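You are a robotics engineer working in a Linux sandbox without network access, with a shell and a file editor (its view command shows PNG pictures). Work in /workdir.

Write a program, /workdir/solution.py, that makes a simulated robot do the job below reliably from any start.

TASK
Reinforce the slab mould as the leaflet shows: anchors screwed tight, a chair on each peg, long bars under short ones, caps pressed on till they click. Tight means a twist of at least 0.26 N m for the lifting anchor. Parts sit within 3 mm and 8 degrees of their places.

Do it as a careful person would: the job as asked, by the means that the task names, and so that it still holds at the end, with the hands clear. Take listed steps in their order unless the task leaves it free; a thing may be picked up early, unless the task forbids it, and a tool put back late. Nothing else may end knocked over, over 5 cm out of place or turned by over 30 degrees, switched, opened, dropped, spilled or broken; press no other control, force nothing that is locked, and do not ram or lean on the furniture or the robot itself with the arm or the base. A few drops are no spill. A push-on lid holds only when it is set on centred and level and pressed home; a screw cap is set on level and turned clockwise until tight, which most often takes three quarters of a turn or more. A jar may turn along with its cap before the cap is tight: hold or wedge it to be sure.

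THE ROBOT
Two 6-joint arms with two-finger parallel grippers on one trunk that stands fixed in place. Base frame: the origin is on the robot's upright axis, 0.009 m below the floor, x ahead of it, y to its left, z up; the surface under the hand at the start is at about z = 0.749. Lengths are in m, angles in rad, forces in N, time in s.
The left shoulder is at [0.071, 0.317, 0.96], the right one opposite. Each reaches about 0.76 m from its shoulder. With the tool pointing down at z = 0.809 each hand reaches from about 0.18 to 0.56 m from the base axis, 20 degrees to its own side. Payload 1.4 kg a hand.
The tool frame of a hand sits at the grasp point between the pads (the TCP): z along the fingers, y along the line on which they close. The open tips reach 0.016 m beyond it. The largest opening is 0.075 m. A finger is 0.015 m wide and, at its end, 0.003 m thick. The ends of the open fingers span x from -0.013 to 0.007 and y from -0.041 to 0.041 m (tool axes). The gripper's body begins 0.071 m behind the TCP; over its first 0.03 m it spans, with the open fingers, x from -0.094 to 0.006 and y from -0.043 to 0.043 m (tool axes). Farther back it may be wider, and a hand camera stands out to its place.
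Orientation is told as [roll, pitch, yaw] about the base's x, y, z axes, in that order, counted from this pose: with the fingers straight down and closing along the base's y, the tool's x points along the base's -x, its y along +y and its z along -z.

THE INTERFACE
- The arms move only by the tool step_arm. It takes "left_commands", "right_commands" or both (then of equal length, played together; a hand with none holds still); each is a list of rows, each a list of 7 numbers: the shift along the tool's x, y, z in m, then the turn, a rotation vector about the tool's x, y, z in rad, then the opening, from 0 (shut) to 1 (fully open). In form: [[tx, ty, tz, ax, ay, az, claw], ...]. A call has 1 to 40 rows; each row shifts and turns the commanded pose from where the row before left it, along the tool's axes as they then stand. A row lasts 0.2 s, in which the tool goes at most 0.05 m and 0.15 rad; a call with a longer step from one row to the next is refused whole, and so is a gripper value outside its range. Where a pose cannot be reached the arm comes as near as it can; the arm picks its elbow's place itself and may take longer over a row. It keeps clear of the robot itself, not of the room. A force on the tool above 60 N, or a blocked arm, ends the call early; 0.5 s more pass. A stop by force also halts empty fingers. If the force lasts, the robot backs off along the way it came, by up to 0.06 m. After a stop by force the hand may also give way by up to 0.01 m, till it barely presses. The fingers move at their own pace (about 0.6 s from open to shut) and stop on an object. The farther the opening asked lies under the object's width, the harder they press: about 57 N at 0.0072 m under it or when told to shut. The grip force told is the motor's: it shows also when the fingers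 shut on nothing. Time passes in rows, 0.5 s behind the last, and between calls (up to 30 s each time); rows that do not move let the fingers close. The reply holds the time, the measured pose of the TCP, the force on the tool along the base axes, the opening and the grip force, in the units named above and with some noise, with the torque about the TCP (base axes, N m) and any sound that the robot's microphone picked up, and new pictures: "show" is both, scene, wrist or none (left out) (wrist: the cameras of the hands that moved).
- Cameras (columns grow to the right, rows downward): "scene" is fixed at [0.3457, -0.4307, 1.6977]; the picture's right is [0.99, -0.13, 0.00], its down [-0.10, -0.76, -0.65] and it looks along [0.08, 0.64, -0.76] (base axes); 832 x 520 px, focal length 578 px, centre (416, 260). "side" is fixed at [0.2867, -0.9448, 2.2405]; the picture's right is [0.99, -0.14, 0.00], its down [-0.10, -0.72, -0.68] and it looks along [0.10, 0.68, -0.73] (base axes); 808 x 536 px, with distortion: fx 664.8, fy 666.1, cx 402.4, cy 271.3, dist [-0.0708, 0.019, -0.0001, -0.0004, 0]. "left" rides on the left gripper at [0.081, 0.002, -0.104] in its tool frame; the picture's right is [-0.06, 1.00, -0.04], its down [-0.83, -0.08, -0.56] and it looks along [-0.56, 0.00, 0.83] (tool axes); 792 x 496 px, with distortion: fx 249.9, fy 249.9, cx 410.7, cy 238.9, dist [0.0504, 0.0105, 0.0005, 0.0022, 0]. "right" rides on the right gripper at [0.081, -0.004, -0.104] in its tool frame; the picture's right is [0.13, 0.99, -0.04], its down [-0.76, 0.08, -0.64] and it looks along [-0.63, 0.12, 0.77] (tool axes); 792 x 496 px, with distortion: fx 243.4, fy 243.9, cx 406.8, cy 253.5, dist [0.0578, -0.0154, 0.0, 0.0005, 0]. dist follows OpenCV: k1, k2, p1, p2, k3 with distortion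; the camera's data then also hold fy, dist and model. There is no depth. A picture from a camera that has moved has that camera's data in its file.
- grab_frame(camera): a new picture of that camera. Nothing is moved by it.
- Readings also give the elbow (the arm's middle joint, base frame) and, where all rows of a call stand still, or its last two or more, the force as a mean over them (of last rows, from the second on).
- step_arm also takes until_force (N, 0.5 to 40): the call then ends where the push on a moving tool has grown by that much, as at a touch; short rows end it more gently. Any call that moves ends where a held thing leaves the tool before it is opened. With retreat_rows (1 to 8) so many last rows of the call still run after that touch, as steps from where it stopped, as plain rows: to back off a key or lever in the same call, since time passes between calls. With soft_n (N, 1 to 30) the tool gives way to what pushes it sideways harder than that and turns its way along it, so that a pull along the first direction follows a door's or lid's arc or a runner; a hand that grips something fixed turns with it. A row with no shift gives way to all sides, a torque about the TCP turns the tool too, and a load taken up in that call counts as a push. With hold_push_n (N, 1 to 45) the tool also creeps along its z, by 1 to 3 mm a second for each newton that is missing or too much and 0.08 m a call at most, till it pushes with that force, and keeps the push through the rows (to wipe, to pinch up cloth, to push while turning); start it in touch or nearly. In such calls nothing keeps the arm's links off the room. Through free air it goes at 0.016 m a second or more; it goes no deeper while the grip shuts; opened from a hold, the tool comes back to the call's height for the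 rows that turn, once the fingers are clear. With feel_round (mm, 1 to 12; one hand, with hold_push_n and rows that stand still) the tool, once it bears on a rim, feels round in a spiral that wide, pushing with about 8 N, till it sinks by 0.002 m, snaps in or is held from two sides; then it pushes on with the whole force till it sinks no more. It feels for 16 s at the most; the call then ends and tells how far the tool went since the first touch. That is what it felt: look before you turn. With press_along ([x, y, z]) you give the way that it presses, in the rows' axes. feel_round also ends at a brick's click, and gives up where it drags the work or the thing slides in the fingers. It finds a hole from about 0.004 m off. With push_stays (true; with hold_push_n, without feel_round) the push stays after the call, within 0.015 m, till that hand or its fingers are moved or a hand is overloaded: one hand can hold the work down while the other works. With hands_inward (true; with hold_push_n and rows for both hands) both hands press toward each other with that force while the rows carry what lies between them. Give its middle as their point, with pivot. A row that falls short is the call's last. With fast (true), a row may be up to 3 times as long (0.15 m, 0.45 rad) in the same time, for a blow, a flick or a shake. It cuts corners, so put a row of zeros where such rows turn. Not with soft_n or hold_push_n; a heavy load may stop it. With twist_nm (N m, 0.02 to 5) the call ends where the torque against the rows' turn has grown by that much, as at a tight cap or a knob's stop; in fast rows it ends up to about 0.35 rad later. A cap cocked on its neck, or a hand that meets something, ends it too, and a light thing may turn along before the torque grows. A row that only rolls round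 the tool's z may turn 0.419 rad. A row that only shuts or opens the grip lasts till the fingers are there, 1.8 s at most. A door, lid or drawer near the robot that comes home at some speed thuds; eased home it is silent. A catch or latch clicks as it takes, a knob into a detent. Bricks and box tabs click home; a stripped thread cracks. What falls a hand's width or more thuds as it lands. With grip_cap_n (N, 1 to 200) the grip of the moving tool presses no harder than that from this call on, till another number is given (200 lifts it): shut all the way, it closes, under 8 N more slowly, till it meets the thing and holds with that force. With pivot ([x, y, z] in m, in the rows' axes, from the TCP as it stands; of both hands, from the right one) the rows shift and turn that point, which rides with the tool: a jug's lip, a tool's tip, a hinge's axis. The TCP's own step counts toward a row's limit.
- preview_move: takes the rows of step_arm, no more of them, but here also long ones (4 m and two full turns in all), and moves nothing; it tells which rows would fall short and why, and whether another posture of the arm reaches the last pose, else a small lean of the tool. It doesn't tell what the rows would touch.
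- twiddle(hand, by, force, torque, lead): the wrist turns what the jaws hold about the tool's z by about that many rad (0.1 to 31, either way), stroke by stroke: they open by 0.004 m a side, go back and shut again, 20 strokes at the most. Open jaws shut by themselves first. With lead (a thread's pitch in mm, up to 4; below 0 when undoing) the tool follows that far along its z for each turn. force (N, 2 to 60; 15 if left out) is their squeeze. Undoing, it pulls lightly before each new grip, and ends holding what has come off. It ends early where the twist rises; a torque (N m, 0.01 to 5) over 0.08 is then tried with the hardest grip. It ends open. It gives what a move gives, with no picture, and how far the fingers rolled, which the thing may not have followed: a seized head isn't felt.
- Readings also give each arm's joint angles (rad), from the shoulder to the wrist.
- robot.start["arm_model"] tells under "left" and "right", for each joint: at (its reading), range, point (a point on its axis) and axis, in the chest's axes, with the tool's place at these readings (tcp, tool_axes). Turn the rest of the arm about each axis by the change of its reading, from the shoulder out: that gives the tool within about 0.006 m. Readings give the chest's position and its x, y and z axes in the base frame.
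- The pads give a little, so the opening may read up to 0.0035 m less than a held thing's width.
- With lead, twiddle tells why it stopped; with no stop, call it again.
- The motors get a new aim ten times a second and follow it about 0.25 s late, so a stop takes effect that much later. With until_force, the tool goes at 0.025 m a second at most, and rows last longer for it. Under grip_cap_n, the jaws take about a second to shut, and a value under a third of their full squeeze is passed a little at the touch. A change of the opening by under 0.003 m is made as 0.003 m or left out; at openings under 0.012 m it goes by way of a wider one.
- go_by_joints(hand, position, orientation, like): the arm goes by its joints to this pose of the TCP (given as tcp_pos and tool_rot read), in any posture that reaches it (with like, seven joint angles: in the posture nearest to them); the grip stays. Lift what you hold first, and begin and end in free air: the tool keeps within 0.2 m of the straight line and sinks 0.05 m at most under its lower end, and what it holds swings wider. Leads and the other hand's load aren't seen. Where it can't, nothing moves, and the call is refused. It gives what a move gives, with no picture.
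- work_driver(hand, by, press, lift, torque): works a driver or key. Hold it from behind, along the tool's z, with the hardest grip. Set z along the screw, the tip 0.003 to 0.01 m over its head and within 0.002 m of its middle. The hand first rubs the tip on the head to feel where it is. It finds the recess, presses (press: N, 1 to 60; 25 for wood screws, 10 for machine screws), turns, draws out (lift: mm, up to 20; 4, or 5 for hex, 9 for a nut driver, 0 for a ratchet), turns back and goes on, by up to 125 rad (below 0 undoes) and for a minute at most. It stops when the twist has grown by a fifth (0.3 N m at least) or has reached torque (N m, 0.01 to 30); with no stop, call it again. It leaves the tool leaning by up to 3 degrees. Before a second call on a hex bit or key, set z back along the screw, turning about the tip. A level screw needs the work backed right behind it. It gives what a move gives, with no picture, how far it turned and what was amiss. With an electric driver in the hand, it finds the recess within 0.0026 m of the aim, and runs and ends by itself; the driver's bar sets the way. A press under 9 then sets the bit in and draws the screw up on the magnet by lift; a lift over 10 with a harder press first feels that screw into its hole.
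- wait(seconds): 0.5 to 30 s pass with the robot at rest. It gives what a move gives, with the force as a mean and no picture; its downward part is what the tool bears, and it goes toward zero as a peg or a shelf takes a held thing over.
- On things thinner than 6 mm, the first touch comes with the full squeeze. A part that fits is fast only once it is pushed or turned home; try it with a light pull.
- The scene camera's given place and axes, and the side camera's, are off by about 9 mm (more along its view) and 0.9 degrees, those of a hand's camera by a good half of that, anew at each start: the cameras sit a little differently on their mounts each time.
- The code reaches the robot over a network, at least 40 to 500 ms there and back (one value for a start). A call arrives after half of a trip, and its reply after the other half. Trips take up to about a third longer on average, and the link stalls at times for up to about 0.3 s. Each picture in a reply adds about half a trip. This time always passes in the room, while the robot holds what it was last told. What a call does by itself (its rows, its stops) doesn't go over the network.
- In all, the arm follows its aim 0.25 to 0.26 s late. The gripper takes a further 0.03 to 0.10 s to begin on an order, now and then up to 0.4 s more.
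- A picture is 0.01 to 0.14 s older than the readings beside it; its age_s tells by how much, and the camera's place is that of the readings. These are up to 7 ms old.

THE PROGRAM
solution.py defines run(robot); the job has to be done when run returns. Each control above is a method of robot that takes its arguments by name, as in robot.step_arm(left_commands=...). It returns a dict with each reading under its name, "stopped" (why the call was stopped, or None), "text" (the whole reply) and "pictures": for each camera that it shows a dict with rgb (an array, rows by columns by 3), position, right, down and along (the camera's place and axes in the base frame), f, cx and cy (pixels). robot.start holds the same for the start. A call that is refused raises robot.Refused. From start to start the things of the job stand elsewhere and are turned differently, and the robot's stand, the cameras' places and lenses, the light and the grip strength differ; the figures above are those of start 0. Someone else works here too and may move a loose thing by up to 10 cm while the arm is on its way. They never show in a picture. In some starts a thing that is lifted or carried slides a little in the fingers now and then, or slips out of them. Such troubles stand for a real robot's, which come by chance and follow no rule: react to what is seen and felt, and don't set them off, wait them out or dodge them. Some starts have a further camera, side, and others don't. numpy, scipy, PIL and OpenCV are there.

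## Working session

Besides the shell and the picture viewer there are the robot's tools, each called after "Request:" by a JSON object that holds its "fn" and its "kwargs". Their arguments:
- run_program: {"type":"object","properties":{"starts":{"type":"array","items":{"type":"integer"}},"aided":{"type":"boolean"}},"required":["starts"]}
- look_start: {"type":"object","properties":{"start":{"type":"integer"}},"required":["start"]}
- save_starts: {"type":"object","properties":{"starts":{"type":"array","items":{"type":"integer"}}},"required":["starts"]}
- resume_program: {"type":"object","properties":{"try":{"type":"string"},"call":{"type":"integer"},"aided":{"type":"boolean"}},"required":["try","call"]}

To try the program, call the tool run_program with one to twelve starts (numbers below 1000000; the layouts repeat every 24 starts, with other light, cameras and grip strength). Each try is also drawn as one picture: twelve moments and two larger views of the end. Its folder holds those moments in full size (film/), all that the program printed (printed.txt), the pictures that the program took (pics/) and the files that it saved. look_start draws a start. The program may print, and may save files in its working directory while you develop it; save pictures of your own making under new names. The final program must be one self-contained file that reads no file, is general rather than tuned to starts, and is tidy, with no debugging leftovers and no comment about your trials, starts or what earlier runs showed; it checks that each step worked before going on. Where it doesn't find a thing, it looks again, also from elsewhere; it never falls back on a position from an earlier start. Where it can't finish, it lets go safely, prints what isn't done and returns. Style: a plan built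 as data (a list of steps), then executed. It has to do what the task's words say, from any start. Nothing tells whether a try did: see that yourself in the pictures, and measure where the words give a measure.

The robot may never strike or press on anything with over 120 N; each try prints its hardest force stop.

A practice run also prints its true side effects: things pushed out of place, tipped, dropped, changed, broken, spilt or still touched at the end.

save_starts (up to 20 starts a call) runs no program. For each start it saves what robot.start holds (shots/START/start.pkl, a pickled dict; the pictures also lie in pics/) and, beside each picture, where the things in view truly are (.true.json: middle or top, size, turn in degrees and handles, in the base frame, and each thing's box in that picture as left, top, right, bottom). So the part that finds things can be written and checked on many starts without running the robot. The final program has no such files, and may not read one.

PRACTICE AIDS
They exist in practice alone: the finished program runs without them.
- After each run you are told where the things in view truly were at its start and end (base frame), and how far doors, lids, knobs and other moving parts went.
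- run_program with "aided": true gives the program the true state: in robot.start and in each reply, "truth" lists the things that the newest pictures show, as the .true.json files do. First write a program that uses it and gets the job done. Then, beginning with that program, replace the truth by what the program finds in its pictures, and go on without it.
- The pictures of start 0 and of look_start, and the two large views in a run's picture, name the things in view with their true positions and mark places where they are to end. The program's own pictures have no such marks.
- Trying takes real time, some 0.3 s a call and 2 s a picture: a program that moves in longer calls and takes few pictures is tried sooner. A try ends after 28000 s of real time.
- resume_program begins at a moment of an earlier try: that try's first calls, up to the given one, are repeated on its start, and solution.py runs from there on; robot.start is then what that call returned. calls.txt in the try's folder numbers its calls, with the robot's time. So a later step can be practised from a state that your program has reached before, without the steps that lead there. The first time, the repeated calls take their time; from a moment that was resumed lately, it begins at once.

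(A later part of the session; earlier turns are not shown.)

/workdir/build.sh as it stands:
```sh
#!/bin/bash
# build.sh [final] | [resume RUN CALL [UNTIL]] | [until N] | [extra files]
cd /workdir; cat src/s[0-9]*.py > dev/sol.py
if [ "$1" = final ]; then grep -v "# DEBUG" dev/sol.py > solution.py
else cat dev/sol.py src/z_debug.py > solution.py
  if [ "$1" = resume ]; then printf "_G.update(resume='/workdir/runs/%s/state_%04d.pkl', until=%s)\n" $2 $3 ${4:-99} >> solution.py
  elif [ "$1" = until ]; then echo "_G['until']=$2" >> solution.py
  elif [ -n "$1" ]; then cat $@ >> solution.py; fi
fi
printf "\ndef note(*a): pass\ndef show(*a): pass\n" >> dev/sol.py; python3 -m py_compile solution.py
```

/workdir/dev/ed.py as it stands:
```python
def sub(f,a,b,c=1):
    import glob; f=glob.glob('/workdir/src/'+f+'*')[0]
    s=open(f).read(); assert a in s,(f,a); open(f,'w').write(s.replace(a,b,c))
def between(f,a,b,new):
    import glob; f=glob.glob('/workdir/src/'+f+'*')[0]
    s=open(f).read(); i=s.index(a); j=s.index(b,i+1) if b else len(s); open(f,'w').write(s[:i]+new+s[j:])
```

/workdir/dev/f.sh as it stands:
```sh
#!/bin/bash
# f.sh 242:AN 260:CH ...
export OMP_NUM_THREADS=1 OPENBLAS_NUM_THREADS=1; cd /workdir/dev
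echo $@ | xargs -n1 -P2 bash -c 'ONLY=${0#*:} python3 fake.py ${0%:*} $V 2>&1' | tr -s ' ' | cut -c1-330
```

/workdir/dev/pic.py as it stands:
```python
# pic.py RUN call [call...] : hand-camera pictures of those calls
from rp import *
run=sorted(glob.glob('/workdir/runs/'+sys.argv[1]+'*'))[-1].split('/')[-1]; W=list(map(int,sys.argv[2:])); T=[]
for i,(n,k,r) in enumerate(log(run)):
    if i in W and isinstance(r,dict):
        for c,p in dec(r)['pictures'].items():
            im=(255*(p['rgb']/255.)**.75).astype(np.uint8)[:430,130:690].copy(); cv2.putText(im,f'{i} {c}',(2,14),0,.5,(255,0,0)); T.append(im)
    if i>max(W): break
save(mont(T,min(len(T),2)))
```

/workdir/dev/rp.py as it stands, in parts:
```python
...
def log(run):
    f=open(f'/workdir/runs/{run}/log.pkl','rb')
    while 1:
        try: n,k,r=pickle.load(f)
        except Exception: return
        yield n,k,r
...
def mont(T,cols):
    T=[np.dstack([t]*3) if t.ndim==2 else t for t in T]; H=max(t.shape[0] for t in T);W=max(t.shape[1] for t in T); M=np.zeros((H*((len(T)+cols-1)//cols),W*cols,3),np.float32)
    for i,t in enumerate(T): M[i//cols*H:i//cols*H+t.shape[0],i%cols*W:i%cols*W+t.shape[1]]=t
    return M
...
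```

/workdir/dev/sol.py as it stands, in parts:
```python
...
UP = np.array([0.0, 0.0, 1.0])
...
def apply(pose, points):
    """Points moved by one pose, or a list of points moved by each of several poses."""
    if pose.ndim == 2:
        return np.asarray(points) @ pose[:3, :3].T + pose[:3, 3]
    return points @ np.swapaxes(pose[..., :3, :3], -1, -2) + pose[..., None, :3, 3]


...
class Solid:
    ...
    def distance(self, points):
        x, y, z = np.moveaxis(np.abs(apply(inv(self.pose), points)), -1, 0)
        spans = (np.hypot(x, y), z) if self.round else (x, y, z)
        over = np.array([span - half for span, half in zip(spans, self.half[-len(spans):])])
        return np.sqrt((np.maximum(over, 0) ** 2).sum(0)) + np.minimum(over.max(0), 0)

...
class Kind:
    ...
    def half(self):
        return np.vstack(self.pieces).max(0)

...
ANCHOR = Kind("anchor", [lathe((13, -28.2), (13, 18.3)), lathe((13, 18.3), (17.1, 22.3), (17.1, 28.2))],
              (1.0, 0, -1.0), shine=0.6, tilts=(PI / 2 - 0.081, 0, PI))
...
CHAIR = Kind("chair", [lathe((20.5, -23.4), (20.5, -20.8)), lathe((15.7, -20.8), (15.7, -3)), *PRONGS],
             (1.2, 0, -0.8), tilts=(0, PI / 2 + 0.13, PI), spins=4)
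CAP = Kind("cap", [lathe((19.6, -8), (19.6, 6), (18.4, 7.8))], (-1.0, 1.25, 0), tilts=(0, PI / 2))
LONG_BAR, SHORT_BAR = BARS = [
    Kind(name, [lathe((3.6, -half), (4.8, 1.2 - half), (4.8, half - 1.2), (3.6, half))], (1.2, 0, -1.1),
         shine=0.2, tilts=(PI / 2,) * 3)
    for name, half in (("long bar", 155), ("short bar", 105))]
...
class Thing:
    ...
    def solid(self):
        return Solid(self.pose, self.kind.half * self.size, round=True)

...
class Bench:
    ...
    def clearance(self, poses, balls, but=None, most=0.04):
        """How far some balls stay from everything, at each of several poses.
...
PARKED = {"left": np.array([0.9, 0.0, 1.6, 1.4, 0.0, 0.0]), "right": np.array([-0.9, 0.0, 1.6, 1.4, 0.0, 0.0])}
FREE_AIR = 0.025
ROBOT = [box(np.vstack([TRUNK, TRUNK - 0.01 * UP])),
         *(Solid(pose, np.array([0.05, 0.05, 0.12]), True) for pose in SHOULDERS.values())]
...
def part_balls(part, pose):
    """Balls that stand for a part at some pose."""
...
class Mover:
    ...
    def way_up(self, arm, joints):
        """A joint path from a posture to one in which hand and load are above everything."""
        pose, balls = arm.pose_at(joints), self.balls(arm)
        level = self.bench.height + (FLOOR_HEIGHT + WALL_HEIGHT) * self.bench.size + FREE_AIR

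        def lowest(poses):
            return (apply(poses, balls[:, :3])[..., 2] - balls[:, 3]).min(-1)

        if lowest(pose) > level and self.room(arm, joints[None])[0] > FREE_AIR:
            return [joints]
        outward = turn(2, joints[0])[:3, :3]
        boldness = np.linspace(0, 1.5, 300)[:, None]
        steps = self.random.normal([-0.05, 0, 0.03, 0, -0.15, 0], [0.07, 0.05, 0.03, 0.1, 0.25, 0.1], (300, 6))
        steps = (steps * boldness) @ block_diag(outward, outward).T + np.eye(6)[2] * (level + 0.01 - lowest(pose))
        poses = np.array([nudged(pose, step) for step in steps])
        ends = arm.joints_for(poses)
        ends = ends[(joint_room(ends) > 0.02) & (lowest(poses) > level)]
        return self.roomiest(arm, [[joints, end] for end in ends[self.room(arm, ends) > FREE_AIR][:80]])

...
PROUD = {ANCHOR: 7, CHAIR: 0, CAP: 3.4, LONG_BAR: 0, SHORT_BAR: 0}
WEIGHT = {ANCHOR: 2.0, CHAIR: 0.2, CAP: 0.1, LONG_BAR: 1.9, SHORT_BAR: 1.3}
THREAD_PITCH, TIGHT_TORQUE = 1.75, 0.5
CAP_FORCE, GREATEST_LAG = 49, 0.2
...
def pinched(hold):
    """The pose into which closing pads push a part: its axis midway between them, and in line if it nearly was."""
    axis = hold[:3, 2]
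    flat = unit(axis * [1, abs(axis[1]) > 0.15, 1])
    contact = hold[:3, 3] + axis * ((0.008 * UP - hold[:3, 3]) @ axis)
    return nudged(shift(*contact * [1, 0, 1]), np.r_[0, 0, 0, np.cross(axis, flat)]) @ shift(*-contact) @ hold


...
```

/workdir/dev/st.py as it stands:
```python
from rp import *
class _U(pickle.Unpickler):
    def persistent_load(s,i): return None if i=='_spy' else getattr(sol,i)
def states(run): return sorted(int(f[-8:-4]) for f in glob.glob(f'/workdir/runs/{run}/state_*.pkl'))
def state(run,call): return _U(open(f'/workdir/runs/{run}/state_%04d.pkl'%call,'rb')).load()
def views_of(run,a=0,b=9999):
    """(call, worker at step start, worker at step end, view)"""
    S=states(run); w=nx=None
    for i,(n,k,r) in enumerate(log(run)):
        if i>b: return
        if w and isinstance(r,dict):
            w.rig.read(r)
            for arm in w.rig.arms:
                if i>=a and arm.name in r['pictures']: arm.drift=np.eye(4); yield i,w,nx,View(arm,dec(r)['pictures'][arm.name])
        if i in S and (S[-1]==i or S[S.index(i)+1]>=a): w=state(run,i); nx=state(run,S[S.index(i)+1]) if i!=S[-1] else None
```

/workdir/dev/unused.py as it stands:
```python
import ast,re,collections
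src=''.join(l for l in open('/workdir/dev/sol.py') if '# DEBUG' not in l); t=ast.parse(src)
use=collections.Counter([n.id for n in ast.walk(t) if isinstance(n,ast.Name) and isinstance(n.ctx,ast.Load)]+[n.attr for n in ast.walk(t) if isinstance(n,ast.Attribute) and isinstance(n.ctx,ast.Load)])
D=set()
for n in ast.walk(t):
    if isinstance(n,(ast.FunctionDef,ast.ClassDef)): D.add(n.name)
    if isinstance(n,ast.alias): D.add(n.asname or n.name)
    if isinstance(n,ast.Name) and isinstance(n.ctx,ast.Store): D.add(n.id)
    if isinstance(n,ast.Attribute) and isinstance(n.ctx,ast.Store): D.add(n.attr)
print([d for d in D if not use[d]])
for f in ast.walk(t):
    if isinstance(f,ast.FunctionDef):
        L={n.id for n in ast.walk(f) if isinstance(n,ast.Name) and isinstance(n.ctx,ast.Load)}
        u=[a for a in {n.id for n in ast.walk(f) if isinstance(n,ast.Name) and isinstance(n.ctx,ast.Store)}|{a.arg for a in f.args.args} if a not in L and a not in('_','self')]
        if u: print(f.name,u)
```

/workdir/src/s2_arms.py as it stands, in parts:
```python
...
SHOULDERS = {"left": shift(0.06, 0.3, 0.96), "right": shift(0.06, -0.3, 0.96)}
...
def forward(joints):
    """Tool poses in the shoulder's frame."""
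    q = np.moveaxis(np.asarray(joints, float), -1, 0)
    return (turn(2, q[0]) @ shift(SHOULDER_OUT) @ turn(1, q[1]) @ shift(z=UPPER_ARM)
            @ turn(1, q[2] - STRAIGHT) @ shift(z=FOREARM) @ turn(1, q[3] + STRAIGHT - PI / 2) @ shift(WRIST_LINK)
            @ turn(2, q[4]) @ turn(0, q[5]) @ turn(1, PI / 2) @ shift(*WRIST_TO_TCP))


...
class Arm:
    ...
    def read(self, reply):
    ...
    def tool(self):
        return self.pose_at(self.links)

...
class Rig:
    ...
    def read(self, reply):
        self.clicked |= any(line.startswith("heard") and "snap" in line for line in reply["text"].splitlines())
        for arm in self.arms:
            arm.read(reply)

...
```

View /workdir/v/a.png

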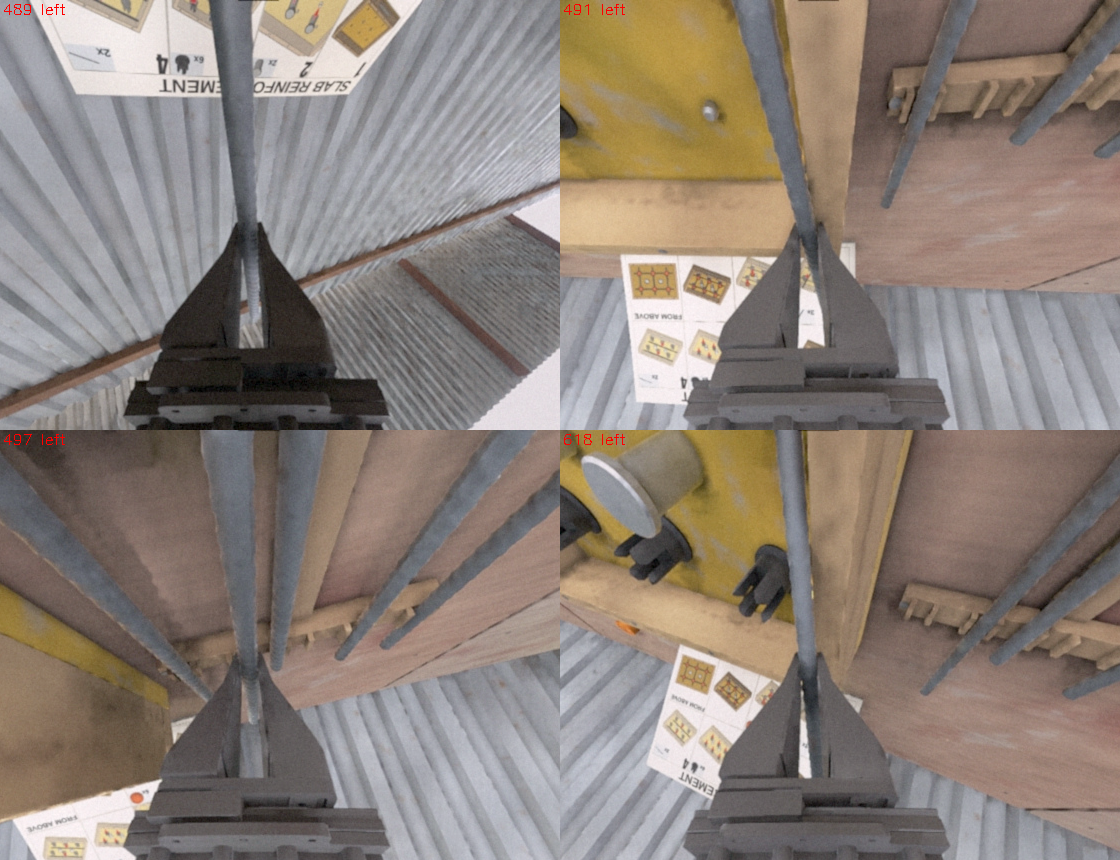

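```bash
cd /workdir/dev && sed -n '/^class Arm/,/^class Rig/p' ../src/s2_arms.py | sed -n '/def rows_along/,$p' && cat > t81.py <<'E'
from st import *
run='044_start404'
for st_,take,go in ((465,476,491),(597,605,618)):
    w=state(run,st_); b=w.bench; arm=w.rig.arms[0]
    for i,(n,k,r) in enumerate(log(run)):
        if i<=st_: continue
        if i==go-1: pose=np.eye(4); pose[:3,:3]=Rotation.from_euler('xyz',k['orientation']).as_matrix()*[-1,1,-1]; pose[:3,3]=k['position']
        if i==go:
            fix=inv(SHOULDERS['left']@forward(arm.motors))@arm.tool; print('rows',len(k['left_commands']),'hold',hold[:3,2],hold[:3,3])
            for j,row in enumerate([[0]*7]+k['left_commands']):
                d=np.eye(4); d[:3,3]=row[:3]; d[:3,:3]=Rotation.from_rotvec(row[3:6]).as_matrix(); pose=pose@d
                e=apply(inv(b.mould.pose)@pose@fix@hold,np.outer([-1,1],UP)*bar.solid.half[2])/b.size
                if j%2==0: print(j,e[e[:,2].argmin()].round(),'room %.0f'%(1e3*b.clearance((pose@fix)[None],part_balls(bar,hold),bar)[0]),np.round([norm(row[:3]),norm(row[3:6])],3))
            break
        w.rig.read(r)
        if i==take: bar=min([p for p in b.loose if p.kind is LONG_BAR],key=lambda p:p.solid.distance(arm.tool[:3,3])); hold=pinched(inv(arm.tool)@bar.pose)
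E
python3 t81.py; python3 pic.py 044_start404 606 616 618 634
```

```text
    def rows_along(self, path, pace):
        """Rows that take the commanded pose through a list of joint angles."""
        rows, claw = [], float(np.clip(self.opening / FULL_GAP, 0, 1))
        for joints in path:
            probe = forward(np.linspace(self.command, joints, 9))
            steps = np.array([difference(a, b) for a, b in zip(probe, probe[1:])]) * 8
            count = max(norm(steps[:, :3], axis=1).max() / 0.042, norm(steps[:, 3:], axis=1).max() / 0.135)
            poses = forward(np.linspace(self.command, joints, int(count / pace) + 2))
            rows += [[*difference(np.eye(4), step).tolist(), claw] for step in inv(poses[:-1]) @ poses[1:]]
            self.command = np.array(joints, float)
        return rows


class Rig:
rows 31 hold [-0.9672 -0.      0.2541] [ 0.0342  0.     -0.0005]
0 [ 164. -121.   50.] room 23 [0. 0.]
2 [ 153. -112.   98.] room 40 [0.027 0.033]
4 [135. -79.  98.] room 38 [0.009 0.09 ]
6 [110. -46. 100.] room 40 [0.008 0.089]
8 [ 79. -15. 105.] room 40 [0.01  0.089]
10 [ 42.  15. 114.] room 40 [0.012 0.088]
12 [ -1.  41. 127.] room 40 [0.015 0.088]
14 [-49.  65. 145.] room 40 [0.018 0.088]
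16 [-59. 105. 136.] room 40 [0.027 0.057]
18 [-74. 144. 127.] room 40 [0.027 0.057]
20 [-92. 180. 120.] room 40 [0.027 0.056]
22 [-114.  214.  113.] room 40 [0.027 0.056]
24 [-138.  244.  107.] room 40 [0.027 0.056]
26 [-165.  271.  102.] room 40 [0.026 0.056]
28 [-162.  272.   63.] room 40 [0.021 0.006]
30 [148. 256.  44.] room 38 [0. 0.]
rows 28 hold [-0.967   0.      0.2546] [ 0.0327 -0.     -0.0023]
0 [ 175. -153.   62.] room 35 [0. 0.]
2 [ 160. -145.   95.] room 40 [0.018 0.04 ]
4 [139. -80.  94.] room 33 [0.024 0.087]
6 [109. -18.  98.] room 39 [0.025 0.084]
8 [ 70.  40. 109.] room 40 [0.025 0.081]
10 [ 26.  91. 125.] room 40 [0.026 0.079]
12 [-23. 136. 146.] room 40 [0.026 0.077]
14 [-61. 171. 150.] room 40 [0.027 0.074]
16 [-88. 197. 134.] room 40 [0.026 0.074]
18 [-117.  219.  121.] room 40 [0.025 0.075]
20 [-147.  235.  110.] room 40 [0.023 0.076]
22 [-177.  247.  101.] room 40 [0.022 0.078]
24 [-189.  253.   80.] room 40 [0.021 0.011]
26 [125. 240.  41.] room 35 [0.022 0.011]
28 [125. 240.  41.] room 35 [0. 0.]
```

View /workdir/v/a.png

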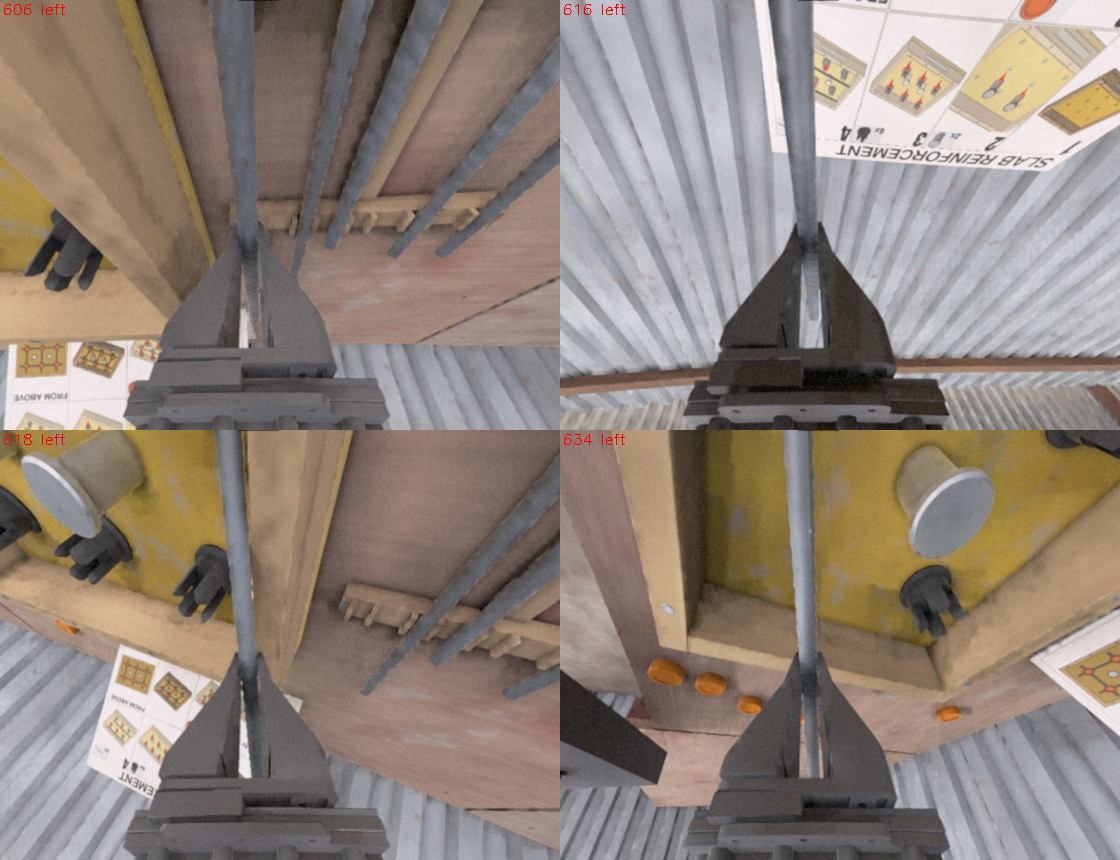

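```bash
cd /workdir/dev && cat > t82.py <<'E'
from rp import *
for i,(n,k,r) in enumerate(log('044_start404')):
    if i in (478,490,607,617) and n=='go_by_joints': print(i,'measured-commanded mm',(1e3*(np.array(r['left_tcp_pos'])-k['position'])).round())
    if i>617: break
E
python3 t82.py; python3 - <<'E'
from ed import *
W='WEIGHT = {ANCHOR: 2.0, CHAIR: 0.2, CAP: 0.1, LONG_BAR: 1.9, SHORT_BAR: 1.3}\n'
sub('s8b',W,'')
sub('s7','FREE_AIR = 0.025\n','FREE_AIR, SAG_PER_NEWTON = 0.025, 0.015\n'+W)
sub('s7','''        """A joint path from a posture to one in which hand and load are above everything."""''','''        """A joint path from a posture to one in which hand and load are above everything, even as they sag."""''')
sub('s7','''        steps = (steps * boldness) @ block_diag(outward, outward).T + np.eye(6)[2] * (level + 0.01 - lowest(pose))
''','''        rise = level + 0.01 + (SAG_PER_NEWTON * WEIGHT[arm.held.kind] if arm.held else 0) - lowest(pose)
        steps = (steps * boldness) @ block_diag(outward, outward).T + np.eye(6)[2] * rise
''')
E
cd ..; ./build.sh; ls cal | tr '\n' ' ' | cut -c1-400; timeout 560 dev/f.sh 246:ANLOSH 253:ANLOSH 260:ANLOSH 258:ANLOSH
```

```text
478 measured-commanded mm [ -8.   0. -26.]
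490 measured-commanded mm [ -1.  -0. -35.]
607 measured-commanded mm [ -6.  -1. -24.]
617 measured-commanded mm [ -1.   1. -56.]
240.pkl 241.pkl 242.pkl 243.pkl 244.pkl 245.pkl 246.pkl 247.pkl 248.pkl 249.pkl 250.pkl 251.pkl 252.pkl 253.pkl 254.pkl 255.pkl 256.pkl 257.pkl 258.pkl 259.pkl 260.pkl 261.pkl 262.pkl 263.pkl l240.pkl l241.pkl l242.pkl l243.pkl l244.pkl l245.pkl l246.pkl l247.pkl l248.pkl l249.pkl l250.pkl l251.pkl l252.pkl l253.pkl l254.pkl l255.pkl l256.pkl l257.pkl l258.pkl l259.pkl l260.pkl l261.pkl l262.pkl l
246 AN r5l1 r5l3l1 CH LO l3 l3 SH l1 l1 l2 CA | calls 263 looks 64 (-0.0001, 'anchor grasp settle servo') 21 s
260 AN r4r2 l7l4l1 CH LO l4 l3 SH l2 l2 l2 CA | calls 289 looks 64 (-0.0007, 'anchor set_down let_go grip') 18 s
253 AN ODD2.0AWAY0.3l5l4l1 SHOVE4.2l5l1 CH LO l2 l2 SH l1 l1 l2 CA | calls 298 looks 74 (-0.0001, 'anchor grasp take grip') 50 s
258 AN l7r5l1 r4l4l1 CH LO l3 ODD2.1l3l2 SH l1 l2 ODD2.5l3l1 CA | calls 316 looks 75 (0.0007, 'anchor grasp settle servo') 32 s
```

```bash
cd /workdir && sed -i 's/FREE_AIR, SAG_PER_NEWTON = 0.025, 0.015/FREE_AIR, SAG_PER_NEWTON = 0.025, 0.022/' src/s7_moving.py && ./build.sh && timeout 570 dev/f.sh $(for n in 240 241 242 243 244 245 247 248 249 250 251 252 254 255 256 257 259 261 262 263; do echo $n:ANLOSH; done) | cut -c1-170
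```

```text
240 AN l3l1 l5l4l1 CH LO l2 l3 SH l1 l2 l2 CA | calls 253 looks 63 (-0.0, 'anchor set_down let_go grip') 18 s
241 AN r5r4r1 r5r3l1 CH LO l3 l2 SH l2 l1 l2 CA | calls 278 looks 65 (0.0016, 'anchor advance set_down servo') 26 s
243 AN r6r4l1 ODD1.0r3l1 CH LO l2 l2 SH l1 l1 l2 CA | calls 266 looks 61 (-0.0051, 'anchor grasp take grip') 25 s
242 AN r3r1 ASIDE1.6SHOVE3.6r4l1 CH LO l3 ODD2.6l3l2 SH l2 l2 l3 CA | calls 308 looks 71 (-0.0, 'anchor grasp take grip') 34 s
245 AN r3r1 r4l1 CH LO l3 l2 SH l2 l1 l2 CA | calls 251 looks 57 (0.0051, 'long bar grasp take grip') 12 s
244 AN r4r1 r4r2 CH LO l5r3 l4r2 SH l4r1 l4r1 l5r2 CA | calls 355 looks 83 (0.0044, 'long bar seat settle servo') 23 s
247 AN r4l1 r5l3l1 CH LO l3 l3 SH l2 l2 l2 CA | calls 263 looks 66 (0.0037, 'long bar grasp settle servo') 18 s
249 AN r4r1 ODD1.0r4r3r1 CH LO r2 r2 SH r1 r2 r2 CA | calls 256 looks 65 (0.0044, 'long bar grasp take grip') 21 s
248 AN ODD1.6l4l3r1 ODD2.6l5l4l1 CH LO l3 l2 SH l2 l1 l2 CA | calls 284 looks 66 (0.0038, 'long bar seat settle servo') 35 s
250 AN r4l1 r4l1 CH LO l3 l3 SH l1 l1 l2 CA | calls 243 looks 57 (0.0044, 'short bar grasp settle servo') 11 s
251 AN r5l3l1 r8r3l2 CH LO l3 PUSH1.8l4l2 SH l1 l2 ODD1.4l3l1 CA | calls 333 looks 82 (0.0002, 'anchor grasp settle servo') 39 s
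252 AN ODD0.7AWAY1.6r4l1 ODD0.8r4l3l1 CH LO l2 l2 SH l1 l1 l2 CA | calls 282 looks 67 (-0.0039, 'anchor set_down let_go grip') 41 s
255 AN l5l3l1 l6l3l1 CH LO l2 l2 SH l1 l1 l2 CA | calls 273 looks 67 (0.0039, 'long bar grasp take grip') 23 s
254 AN ODD0.3r6r5l1 r5l3l1 CH LO l2 l2 SH l1 l1 l2 CA | calls 278 looks 68 (0.0009, 'anchor grasp settle servo') 35 s
257 AN l3l1 r5l2 CH LO l3 l3 SH l2 l2 l2 CA | calls 251 looks 62 (0.001, 'anchor grasp settle servo') 12 s
256 AN l4l1 ODD0.8l4r3l1 CH LO l2 l2 SH l1 l1 l2 CA | calls 264 looks 64 (0.0036, 'anchor set_down let_go grip') 26 s
259 AN l3l1 r3l1 CH LO l2 l2 SH l1 l1 l2 CA | calls 243 looks 58 (0.0043, 'long bar grasp settle servo') 11 s
262 AN l4l1 l4r3l1 CH LO l2 l3 SH l1 l2 l2 CA | calls 260 looks 63 (0.0035, 'long bar grasp settle servo') 17 s
261 AN r3r1 ODD2.8r5r4l2 CH LO l3l2 l4l2 SH l2 l2 ODD2.0l1 CA | calls 318 looks 72 (0.0004, 'anchor grasp settle servo') 27 s
263 AN r3r1 r8r3r1 CH LO r2 r3 SH r1 r1 r2 CA | calls 258 looks 64 (-0.0019, 'anchor grasp settle servo') 17 s
```

```bash
cd /workdir && timeout 570 dev/f.sh 260:ANCH 243:CH 258:CH 259:CA | cut -c1-250; ./build.sh final; grep -nE "note\(|show\(|DEBUG|open\(|pickle" solution.py; awk 'length>120' solution.py | wc -l; wc -l solution.py; (cd dev; python3 unused.py); head -24 solution.py
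```

```text
243 AN CH l2 r1 r3 r2 r2 ASIDE0.6SHOVE6.7l9ODD0.8l3l1 LO SH CA | calls 164 looks 50 (0.0, 'chair grasp take grip') 54 s
260 AN r4r2 l7l4l1 CH l2 r2 r3l2 r2 SHOVE6.6r4r1 SHOVE6.3ODD1.5r2l1 LO SH CA | calls 392 looks 91 (-0.0007, 'anchor set_down let_go grip') 60 s
258 AN CH l2 l2 l3 r2 ODD3.8r3l1 ASIDE1.1ODD4.2r5l2 LO SH CA | calls 157 looks 46 (-0.0002, 'chair advance set_down servo') 21 s
259 AN CH LO SH CA l2 l2 l2 r4 ODD1.8r3l2 PUSH3.3PUSH3.3PUSH2.1ODD1.8r3l2 | calls 220 looks 51 (0.0001, 'cap set_down let_go grip') 88 s
0
2351 solution.py
['note', '_', 'run', '__str__']
"""Reinforce the slab mould: anchors, chairs, long bars, short bars, caps.

The hand cameras survey the bench and calibrate the arms. The job is then laid out as a list
of steps. Each step plans its grasps and regrasps, seats one part and checks the result.
Lengths are in metres, angles in radians, and poses are 4 x 4 matrices.
"""
import itertools
from dataclasses import dataclass, field, replace
from functools import cached_property

import cv2
import numpy as np
from numpy.linalg import inv, norm
from scipy.linalg import block_diag
from scipy.spatial.transform import Rotation

PI = np.pi
MM = 0.001
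UP = np.array([0.0, 0.0, 1.0])


class Trouble(Exception):
    """An action did not have the effect that it should have had."""
```

Request:
{"fn": "run_program", "kwargs": {"starts": [405,406,407,408,409,410,411]}}

```text
start 405: the program ran to its end; ended at 2385 s after 1082 calls; force stops 0; side effects: none; picture: runs/047_start405/film.png
truly, at the start (base frame, m): bar chair middle [0.415, -0.365, 0.766], turned -160.0 degrees; bar chair middle [0.356, -0.245, 0.766], turned -93.0 degrees; bar chair middle [0.565, -0.261, 0.766], turned -31.0 degrees; bar chair middle [0.508, -0.348, 0.766], turned -56.0 degrees; bar chair middle [0.331, -0.134, 0.766], turned -55.0 degrees; bar chair middle [0.495, -0.465, 0.766], turned 61.0 degrees; short ribbed bar middle [0.59, 0.491, 0.748], turned -112.0 degrees; short ribbed bar middle [0.564, 0.413, 0.763], turned -101.0 degrees; short ribbed bar middle [0.54, 0.369, 0.763], turned -94.0 degrees; long ribbed bar middle [0.531, 0.268, 0.748], turned -100.0 degrees; long ribbed bar middle [0.543, 0.302, 0.763], turned -101.0 degrees; chair cap middle [0.479, -0.209, 0.751], turned -171.0 degrees; chair cap middle [0.433, -0.302, 0.751], turned 2.0 degrees; chair cap middle [0.678, -0.337, 0.751], turned -77.0 degrees; chair cap middle [0.322, 0.022, 0.751], turned 53.0 degrees; chair cap middle [0.263, -0.29, 0.751], turned 8.0 degrees
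truly, at the end (base frame, m): bar chair middle [0.552, 0.04, 0.785], turned -101.0 degrees; bar chair middle [0.532, -0.061, 0.785], turned -101.0 degrees; bar chair middle [0.422, -0.04, 0.785], turned -101.0 degrees; bar chair middle [0.441, 0.061, 0.785], turned -10.0 degrees; bar chair middle [0.571, 0.142, 0.785], turned 79.0 degrees; bar chair middle [0.46, 0.162, 0.785], turned 79.0 degrees; short ribbed bar middle [0.516, 0.152, 0.796], turned -100.0 degrees; short ribbed bar middle [0.478, -0.05, 0.796], turned -101.0 degrees; short ribbed bar middle [0.496, 0.051, 0.796], turned -101.0 degrees; long ribbed bar middle [0.441, 0.062, 0.787], turned 169.0 degrees; long ribbed bar middle [0.552, 0.042, 0.787], turned 169.0 degrees; chair cap middle [0.441, 0.061, 0.809], turned 87.0 degrees; chair cap middle [0.532, -0.061, 0.809], turned -100.0 degrees; chair cap middle [0.46, 0.162, 0.809], turned -31.0 degrees; chair cap middle [0.552, 0.04, 0.809], turned 75.0 degrees; chair cap middle [0.571, 0.142, 0.809], turned 117.0 degrees

start 406: the program ran to its end; ended at 1725 s after 834 calls; force stops 0; side effects: none; picture: runs/047_start406/film.png
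truly, at the start (base frame, m): bar chair middle [0.639, 0.213, 0.76], turned -109.0 degrees; bar chair middle [0.707, 0.104, 0.76], turned 52.0 degrees; bar chair middle [0.381, -0.096, 0.76], turned 9.0 degrees; bar chair middle [0.359, -0.004, 0.76], turned 84.0 degrees; bar chair middle [0.325, -0.116, 0.76], turned -149.0 degrees; bar chair middle [0.558, 0.171, 0.76], turned -65.0 degrees; short ribbed bar middle [0.329, 0.765, 0.757], turned -81.0 degrees; short ribbed bar middle [0.335, 0.726, 0.757], turned -81.0 degrees; short ribbed bar middle [0.342, 0.686, 0.757], turned -81.0 degrees; long ribbed bar middle [0.348, 0.645, 0.757], turned -81.0 degrees; long ribbed bar middle [0.354, 0.607, 0.757], turned -81.0 degrees; chair cap middle [0.653, -0.082, 0.744], turned -102.0 degrees; chair cap middle [0.458, 0.093, 0.744], turned -118.0 degrees; chair cap middle [0.321, 0.078, 0.744], turned -44.0 degrees; chair cap middle [0.3, -0.024, 0.744], turned 2.0 degrees; chair cap middle [0.709, 0.01, 0.744], turned -35.0 degrees
truly, at the end (base frame, m): bar chair middle [0.351, 0.241, 0.781], turned -172.0 degrees; bar chair middle [0.317, 0.459, 0.781], turned -82.0 degrees; bar chair middle [0.471, 0.26, 0.781], turned 99.0 degrees; bar chair middle [0.453, 0.369, 0.781], turned 10.0 degrees; bar chair middle [0.436, 0.478, 0.781], turned 100.0 degrees; bar chair middle [0.335, 0.35, 0.781], turned -82.0 degrees; short ribbed bar middle [0.395, 0.359, 0.792], turned -81.0 degrees; short ribbed bar middle [0.412, 0.25, 0.792], turned -81.0 degrees; short ribbed bar middle [0.377, 0.469, 0.792], turned -81.0 degrees; long ribbed bar middle [0.335, 0.35, 0.782], turned -171.0 degrees; long ribbed bar middle [0.454, 0.368, 0.782], turned -171.0 degrees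; chair cap middle [0.351, 0.241, 0.806], turned -24.0 degrees; chair cap middle [0.453, 0.369, 0.806], turned -85.0 degrees; chair cap middle [0.335, 0.35, 0.806], turned 119.0 degrees; chair cap middle [0.436, 0.478, 0.806], turned -178.0 degrees; chair cap middle [0.317, 0.459, 0.806], turned -58.0 degrees

start 407: the program ran to its end; ended at 2173 s after 936 calls; force stops 0; side effects: none; picture: runs/047_start407/film.png
truly, at the start (base frame, m): bar chair middle [0.555, -0.155, 0.766], turned -135.0 degrees; bar chair middle [0.427, -0.37, 0.766], turned -31.0 degrees; bar chair middle [0.553, -0.249, 0.766], turned 49.0 degrees; bar chair middle [0.42, -0.235, 0.766], turned 101.0 degrees; bar chair middle [0.28, -0.436, 0.766], turned -177.0 degrees; bar chair middle [0.38, -0.323, 0.766], turned 36.0 degrees; short ribbed bar middle [0.448, 0.438, 0.763], turned -97.0 degrees; short ribbed bar middle [0.442, 0.394, 0.763], turned -97.0 degrees; short ribbed bar middle [0.437, 0.353, 0.763], turned -97.0 degrees; long ribbed bar middle [0.432, 0.308, 0.763], turned -97.0 degrees; long ribbed bar middle [0.426, 0.265, 0.763], turned -97.0 degrees; chair cap middle [0.34, -0.41, 0.749], turned -104.0 degrees; chair cap middle [0.625, -0.374, 0.749], turned 74.0 degrees; chair cap middle [0.402, -0.509, 0.749], turned 174.0 degrees; chair cap middle [0.182, -0.254, 0.749], turned -4.0 degrees; chair cap middle [0.276, -0.305, 0.749], turned 149.0 degrees
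truly, at the end (base frame, m): bar chair middle [0.347, 0.15, 0.789], turned -98.0 degrees; bar chair middle [0.447, -0.101, 0.789], turned 172.0 degrees; bar chair middle [0.333, 0.033, 0.789], turned 82.0 degrees; bar chair middle [0.318, -0.086, 0.789], turned 173.0 degrees; bar chair middle [0.461, 0.016, 0.789], turned -7.0 degrees; bar chair middle [0.475, 0.134, 0.789], turned 83.0 degrees; short ribbed bar middle [0.384, -0.093, 0.801], turned -97.0 degrees; short ribbed bar middle [0.397, 0.025, 0.801], turned -97.0 degrees; short ribbed bar middle [0.411, 0.143, 0.801], turned -98.0 degrees; long ribbed bar middle [0.462, 0.017, 0.79], turned -7.0 degrees; long ribbed bar middle [0.333, 0.032, 0.79], turned 173.0 degrees; chair cap middle [0.333, 0.033, 0.816], turned 8.0 degrees; chair cap middle [0.475, 0.134, 0.816], turned 129.0 degrees; chair cap middle [0.318, -0.086, 0.816], turned -121.0 degrees; chair cap middle [0.347, 0.15, 0.816], turned -61.0 degrees; chair cap middle [0.461, 0.016, 0.817], turned -170.0 degrees

start 408: the program ran to its end; ended at 2277 s after 1024 calls; force stops 0; side effects: none; picture: runs/047_start408/film.png
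truly, at the start (base frame, m): bar chair middle [0.649, 0.188, 0.774], turned -175.0 degrees; bar chair middle [0.657, 0.005, 0.774], turned -113.0 degrees; bar chair middle [0.48, -0.017, 0.774], turned 43.0 degrees; bar chair middle [0.766, 0.164, 0.774], turned -152.0 degrees; bar chair middle [0.386, 0.129, 0.774], turned 141.0 degrees; bar chair middle [0.361, 0.053, 0.774], turned -99.0 degrees; short ribbed bar middle [0.307, 0.817, 0.771], turned -76.0 degrees; short ribbed bar middle [0.319, 0.773, 0.771], turned -76.0 degrees; short ribbed bar middle [0.33, 0.716, 0.771], turned -76.0 degrees; long ribbed bar middle [0.339, 0.692, 0.771], turned -76.0 degrees; long ribbed bar middle [0.35, 0.648, 0.771], turned -76.0 degrees; chair cap middle [0.382, -0.013, 0.757], turned 131.0 degrees; chair cap middle [0.583, -0.024, 0.757], turned 158.0 degrees; chair cap middle [0.627, 0.293, 0.757], turned 77.0 degrees; chair cap middle [0.532, 0.212, 0.757], turned -65.0 degrees; chair cap middle [0.278, 0.187, 0.757], turned -119.0 degrees
truly, at the end (base frame, m): bar chair middle [0.349, 0.397, 0.796], turned -76.0 degrees; bar chair middle [0.378, 0.282, 0.796], turned -76.0 degrees; bar chair middle [0.502, 0.314, 0.796], turned 14.0 degrees; bar chair middle [0.319, 0.512, 0.796], turned 14.0 degrees; bar chair middle [0.443, 0.543, 0.796], turned 105.0 degrees; bar chair middle [0.473, 0.428, 0.796], turned -166.0 degrees; short ribbed bar middle [0.411, 0.413, 0.808], turned -76.0 degrees; short ribbed bar middle [0.44, 0.298, 0.808], turned -76.0 degrees; short ribbed bar middle [0.381, 0.528, 0.808], turned -76.0 degrees; long ribbed bar middle [0.349, 0.398, 0.798], turned 14.0 degrees; long ribbed bar middle [0.472, 0.429, 0.798], turned -166.0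 degrees; chair cap middle [0.502, 0.314, 0.823], turned 17.0 degrees; chair cap middle [0.378, 0.282, 0.823], turned -88.0 degrees; chair cap middle [0.319, 0.512, 0.823], turned -179.0 degrees; chair cap middle [0.349, 0.397, 0.823], turned 67.0 degrees; chair cap middle [0.443, 0.543, 0.823], turned 151.0 degrees

start 409: the program ran to its end; ended at 2414 s after 944 calls; force stops 0; side effects: none; picture: runs/047_start409/film.png
truly, at the start (base frame, m): bar chair middle [0.542, 0.02, 0.768], turned -26.0 degrees; bar chair middle [0.469, -0.065, 0.768], turned 179.0 degrees; bar chair middle [0.359, -0.091, 0.768], turned 178.0 degrees; bar chair middle [0.298, -0.002, 0.768], turned -59.0 degrees; bar chair middle [0.311, -0.154, 0.768], turned -140.0 degrees; bar chair middle [0.405, -0.136, 0.768], turned 137.0 degrees; short ribbed bar middle [0.438, 0.663, 0.765], turned -96.0 degrees; short ribbed bar middle [0.433, 0.622, 0.765], turned -96.0 degrees; short ribbed bar middle [0.428, 0.579, 0.765], turned -96.0 degrees; long ribbed bar middle [0.424, 0.54, 0.765], turned -96.0 degrees; long ribbed bar middle [0.419, 0.499, 0.765], turned -96.0 degrees; chair cap middle [0.424, 0.031, 0.752], turned -174.0 degrees; chair cap middle [0.64, -0.018, 0.752], turned 58.0 degrees; chair cap middle [0.409, -0.249, 0.752], turned 166.0 degrees; chair cap middle [0.185, 0.175, 0.752], turned 12.0 degrees; chair cap middle [0.206, -0.081, 0.752], turned 152.0 degrees
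truly, at the end (base frame, m): bar chair middle [0.342, 0.372, 0.789], turned 82.0 degrees; bar chair middle [0.33, 0.26, 0.789], turned 174.0 degrees; bar chair middle [0.44, 0.131, 0.789], turned 174.0 degrees; bar chair middle [0.465, 0.358, 0.789], turned -96.0 degrees; bar chair middle [0.453, 0.245, 0.789], turned -6.0 degrees; bar chair middle [0.316, 0.145, 0.789], turned 83.0 degrees; short ribbed bar middle [0.393, 0.251, 0.801], turned -97.0 degrees; short ribbed bar middle [0.379, 0.138, 0.801], turned -96.0 degrees; short ribbed bar middle [0.405, 0.366, 0.801], turned -96.0 degrees; long ribbed bar middle [0.453, 0.246, 0.791], turned 174.0 degrees; long ribbed bar middle [0.329, 0.26, 0.791], turned -6.0 degrees; chair cap middle [0.453, 0.245, 0.815], turned -50.0 degrees; chair cap middle [0.316, 0.145, 0.815], turned 114.0 degrees; chair cap middle [0.44, 0.131, 0.815], turned -139.0 degrees; chair cap middle [0.342, 0.372, 0.815], turned -87.0 degrees; chair cap middle [0.465, 0.358, 0.815], turned 131.0 degrees

start 410: the program ran to its end; ended at 2464 s after 981 calls; force stops 0; side effects: none; picture: runs/047_start410/film.png
truly, at the start (base frame, m): bar chair middle [0.633, 0.108, 0.772], turned 163.0 degrees; bar chair middle [0.318, -0.2, 0.772], turned -141.0 degrees; bar chair middle [0.513, -0.246, 0.772], turned 169.0 degrees; bar chair middle [0.699, -0.168, 0.772], turned 131.0 degrees; bar chair middle [0.448, -0.379, 0.772], turned -96.0 degrees; bar chair middle [0.429, -0.26, 0.772], turned -116.0 degrees; short ribbed bar middle [0.415, 0.489, 0.754], turned -93.0 degrees; short ribbed bar middle [0.424, 0.416, 0.769], turned -85.0 degrees; short ribbed bar middle [0.428, 0.379, 0.769], turned -85.0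 degrees; long ribbed bar middle [0.424, 0.34, 0.769], turned -84.0 degrees; long ribbed bar middle [0.405, 0.25, 0.754], turned -84.0 degrees; chair cap middle [0.676, -0.286, 0.757], turned 71.0 degrees; chair cap middle [0.341, -0.305, 0.757], turned -48.0 degrees; chair cap middle [0.743, -0.36, 0.757], turned -123.0 degrees; chair cap middle [0.672, -0.113, 0.757], turned -155.0 degrees; chair cap middle [0.425, -0.202, 0.757], turned 16.0 degrees
truly, at the end (base frame, m): bar chair middle [0.393, 0.147, 0.791], turned -175.0 degrees; bar chair middle [0.516, 0.054, 0.791], turned -174.0 degrees; bar chair middle [0.505, 0.158, 0.791], turned -174.0 degrees; bar chair middle [0.412, -0.06, 0.791], turned -175.0 degrees; bar chair middle [0.525, -0.048, 0.791], turned -85.0 degrees; bar chair middle [0.402, 0.044, 0.791], turned -174.0 degrees; short ribbed bar middle [0.45, 0.153, 0.802], turned -85.0 degrees; short ribbed bar middle [0.47, -0.054, 0.802], turned -85.0 degrees; short ribbed bar middle [0.46, 0.049, 0.802], turned -85.0 degrees; long ribbed bar middle [0.515, 0.054, 0.793], turned -175.0 degrees; long ribbed bar middle [0.402, 0.042, 0.793], turned -175.0 degrees; chair cap middle [0.412, -0.06, 0.815], turned 127.0 degrees; chair cap middle [0.505, 0.158, 0.815], turned -23.0 degrees; chair cap middle [0.393, 0.147, 0.815], turned -77.0 degrees; chair cap middle [0.516, 0.054, 0.815], turned -110.0 degrees; chair cap middle [0.525, -0.048, 0.815], turned -21.0 degrees

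start 411: the program ran to its end; ended at 1962 s after 899 calls; force stops 0; side effects: none; picture: runs/047_start411/film.png
truly, at the start (base frame, m): bar chair middle [0.559, -0.112, 0.756], turned 174.0 degrees; bar chair middle [0.328, -0.168, 0.756], turned 172.0 degrees; bar chair middle [0.61, -0.311, 0.756], turned 93.0 degrees; bar chair middle [0.501, -0.271, 0.756], turned -20.0 degrees; bar chair middle [0.612, -0.2, 0.756], turned 104.0 degrees; bar chair middle [0.205, 0.02, 0.756], turned 132.0 degrees; short ribbed bar middle [0.494, 0.509, 0.754], turned -103.0 degrees; short ribbed bar middle [0.485, 0.468, 0.754], turned -103.0 degrees; short ribbed bar middle [0.475, 0.426, 0.754], turned -103.0 degrees; long ribbed bar middle [0.467, 0.387, 0.753], turned -103.0 degrees; long ribbed bar middle [0.458, 0.346, 0.753], turned -103.0 degrees; chair cap middle [0.36, -0.231, 0.74], turned 82.0 degrees; chair cap middle [0.407, -0.179, 0.74], turned -43.0 degrees; chair cap middle [0.326, -0.278, 0.74], turned 89.0 degrees; chair cap middle [0.226, -0.097, 0.74], turned 119.0 degrees; chair cap middle [0.471, -0.179, 0.74], turned -116.0 degrees
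truly, at the end (base frame, m): bar chair middle [0.317, 0.006, 0.778], turned -103.0 degrees; bar chair middle [0.464, 0.092, 0.778], turned 167.0 degrees; bar chair middle [0.342, 0.119, 0.778], turned 168.0 degrees; bar chair middle [0.439, -0.022, 0.778], turned 167.0 degrees; bar chair middle [0.49, 0.204, 0.778], turned 77.0 degrees; bar chair middle [0.367, 0.231, 0.778], turned 78.0 degrees; short ribbed bar middle [0.378, -0.007, 0.79], turned -103.0 degrees; short ribbed bar middle [0.404, 0.105, 0.79], turned -103.0 degrees; short ribbed bar middle [0.431, 0.216, 0.79], turned -103.0 degrees; long ribbed bar middle [0.343, 0.121, 0.78], turned -13.0 degrees; long ribbed bar middle [0.464, 0.092, 0.78], turned -13.0 degrees; chair cap middle [0.49, 0.204, 0.804], turned 174.0 degrees; chair cap middle [0.439, -0.022, 0.804], turned 99.0 degrees; chair cap middle [0.342, 0.119, 0.804], turned -113.0 degrees; chair cap middle [0.464, 0.092, 0.804], turned -27.0 degrees; chair cap middle [0.317, 0.006, 0.804], turned -27.0 degrees
```

```bash
cd /workdir/dev && wc -c ../runs/047_*/printed.txt | head -7 && ls ../runs/047_start405/film && cat > chk.py <<'E'
import numpy as np
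def check(D):
    for s,d in D.items():
        c,l,sh=[np.array(x.split(),float).reshape(-1,2) for x in d]; m=c.mean(0); y=np.linalg.svd(c-m)[2][0]; y*=np.sign(y[1]); R=np.array([[y[1],-y[0]],y]).T; k=np.abs((c-m)@y).sum()/440
        off=lambda P,G:np.linalg.norm(((P-m)@R)[:,None]-k*np.array(G),axis=-1).min(0)
        print(s,'chairs max %.1f'%off(c,[[x,v] for x in(60,-60) for v in(0,110,-110)]).max(),'long',off(l,[[60,0],[-60,0]]).round(1),'short',off(sh,[[0,-110],[0,0],[0,110]]).round(1))
E
python3 - <<'E'
from chk import *
check({405:("552 40 532 -61 422 -40 441 61 571 142 460 162","441 62 552 42","516 152 478 -50 496 51"),
406:("351 241 317 459 471 260 453 369 436 478 335 350","335 350 454 368","395 359 412 250 377 469"),
407:("347 150 447 -101 333 33 318 -86 461 16 475 134","462 17 333 32","384 -93 397 25 411 143"),
408:("349 397 378 282 502 314 319 512 443 543 473 428","349 398 472 429","411 413 440 298 381 528"),
409:("342 372 330 260 440 131 465 358 453 245 316 145","453 246 329 260","393 251 379 138 405 366"),
410:("393 147 516 54 505 158 412 -60 525 -48 402 44","515 54 402 42","450 153 470 -54 460 49"),
411:("317 6 464 92 342 119 439 -22 490 204 367 231","343 121 464 92","378 -7 404 105 431 216")})
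E
cat > ends.py <<'E'
import sys,glob,json,cv2,numpy as np
from rp import mont
T=[]
for a in sys.argv[2:]:
    s,x,y=a.split(':'); P=np.array([float(x),float(y),.8]); best=None
    for f in sorted(glob.glob(f'../runs/{sys.argv[1]}_start{s}/pics/*.json'),key=lambda f:int(f.split('/')[-1].split('_')[0]))[-1:]:
        im=cv2.imread(f[:-5]+'.png')[...,::-1]; im=cv2.resize(im,(475,298),interpolation=cv2.INTER_AREA); im=(255*(im/255.)**.75).astype(np.uint8).copy(); cv2.putText(im,s,(4,18),0,.6,(255,0,0),2); T.append(im)
cv2.imwrite('../v/a.png',mont(T,3).astype(np.uint8)[...,::-1])
E
python3 ends.py 047 405:.496:.05 406:.394:.36 407:.397:.024 408:.411:.413 409:.391:.252 410:.459:.049 411:.403:.105; grep -c "" ../runs/047_start405/calls.txt; cut -d' ' -f4- ../runs/047_*/calls.txt | sort | uniq -c | sort -rn | head -8 | cut -c1-150
```

```text
0 ../runs/047_start405/printed.txt
0 ../runs/047_start406/printed.txt
0 ../runs/047_start407/printed.txt
0 ../runs/047_start408/printed.txt
0 ../runs/047_start409/printed.txt
0 ../runs/047_start410/printed.txt
0 ../runs/047_start411/printed.txt
00_0s.png
01_76s.png
02_122s.png
03_221s.png
04_381s.png
05_596s.png
06_822s.png
07_1138s.png
08_1400s.png
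09_1731s.png
10_2023s.png
11_2385s.png
405 chairs max 0.9 long [2.  0.7] short [1.4 0.5 0.1]
406 chairs max 0.7 long [1.1 0.7] short [1.1 1.3 0.5]
407 chairs max 1.2 long [0.7 0.7] short [1.5 0.7 0.5]
408 chairs max 1.3 long [1.4 2. ] short [0.7 0.5 0.5]
409 chairs max 1.8 long [1.  1.4] short [0.5 2.2 1.6]
410 chairs max 1.1 long [0.4 2. ] short [1.7 1.2 0.8]
411 chairs max 1.1 long [1.1 2.6] short [1.  0.8 3.2]
1082
   5532 step_arm
   1168 go_by_joints
```

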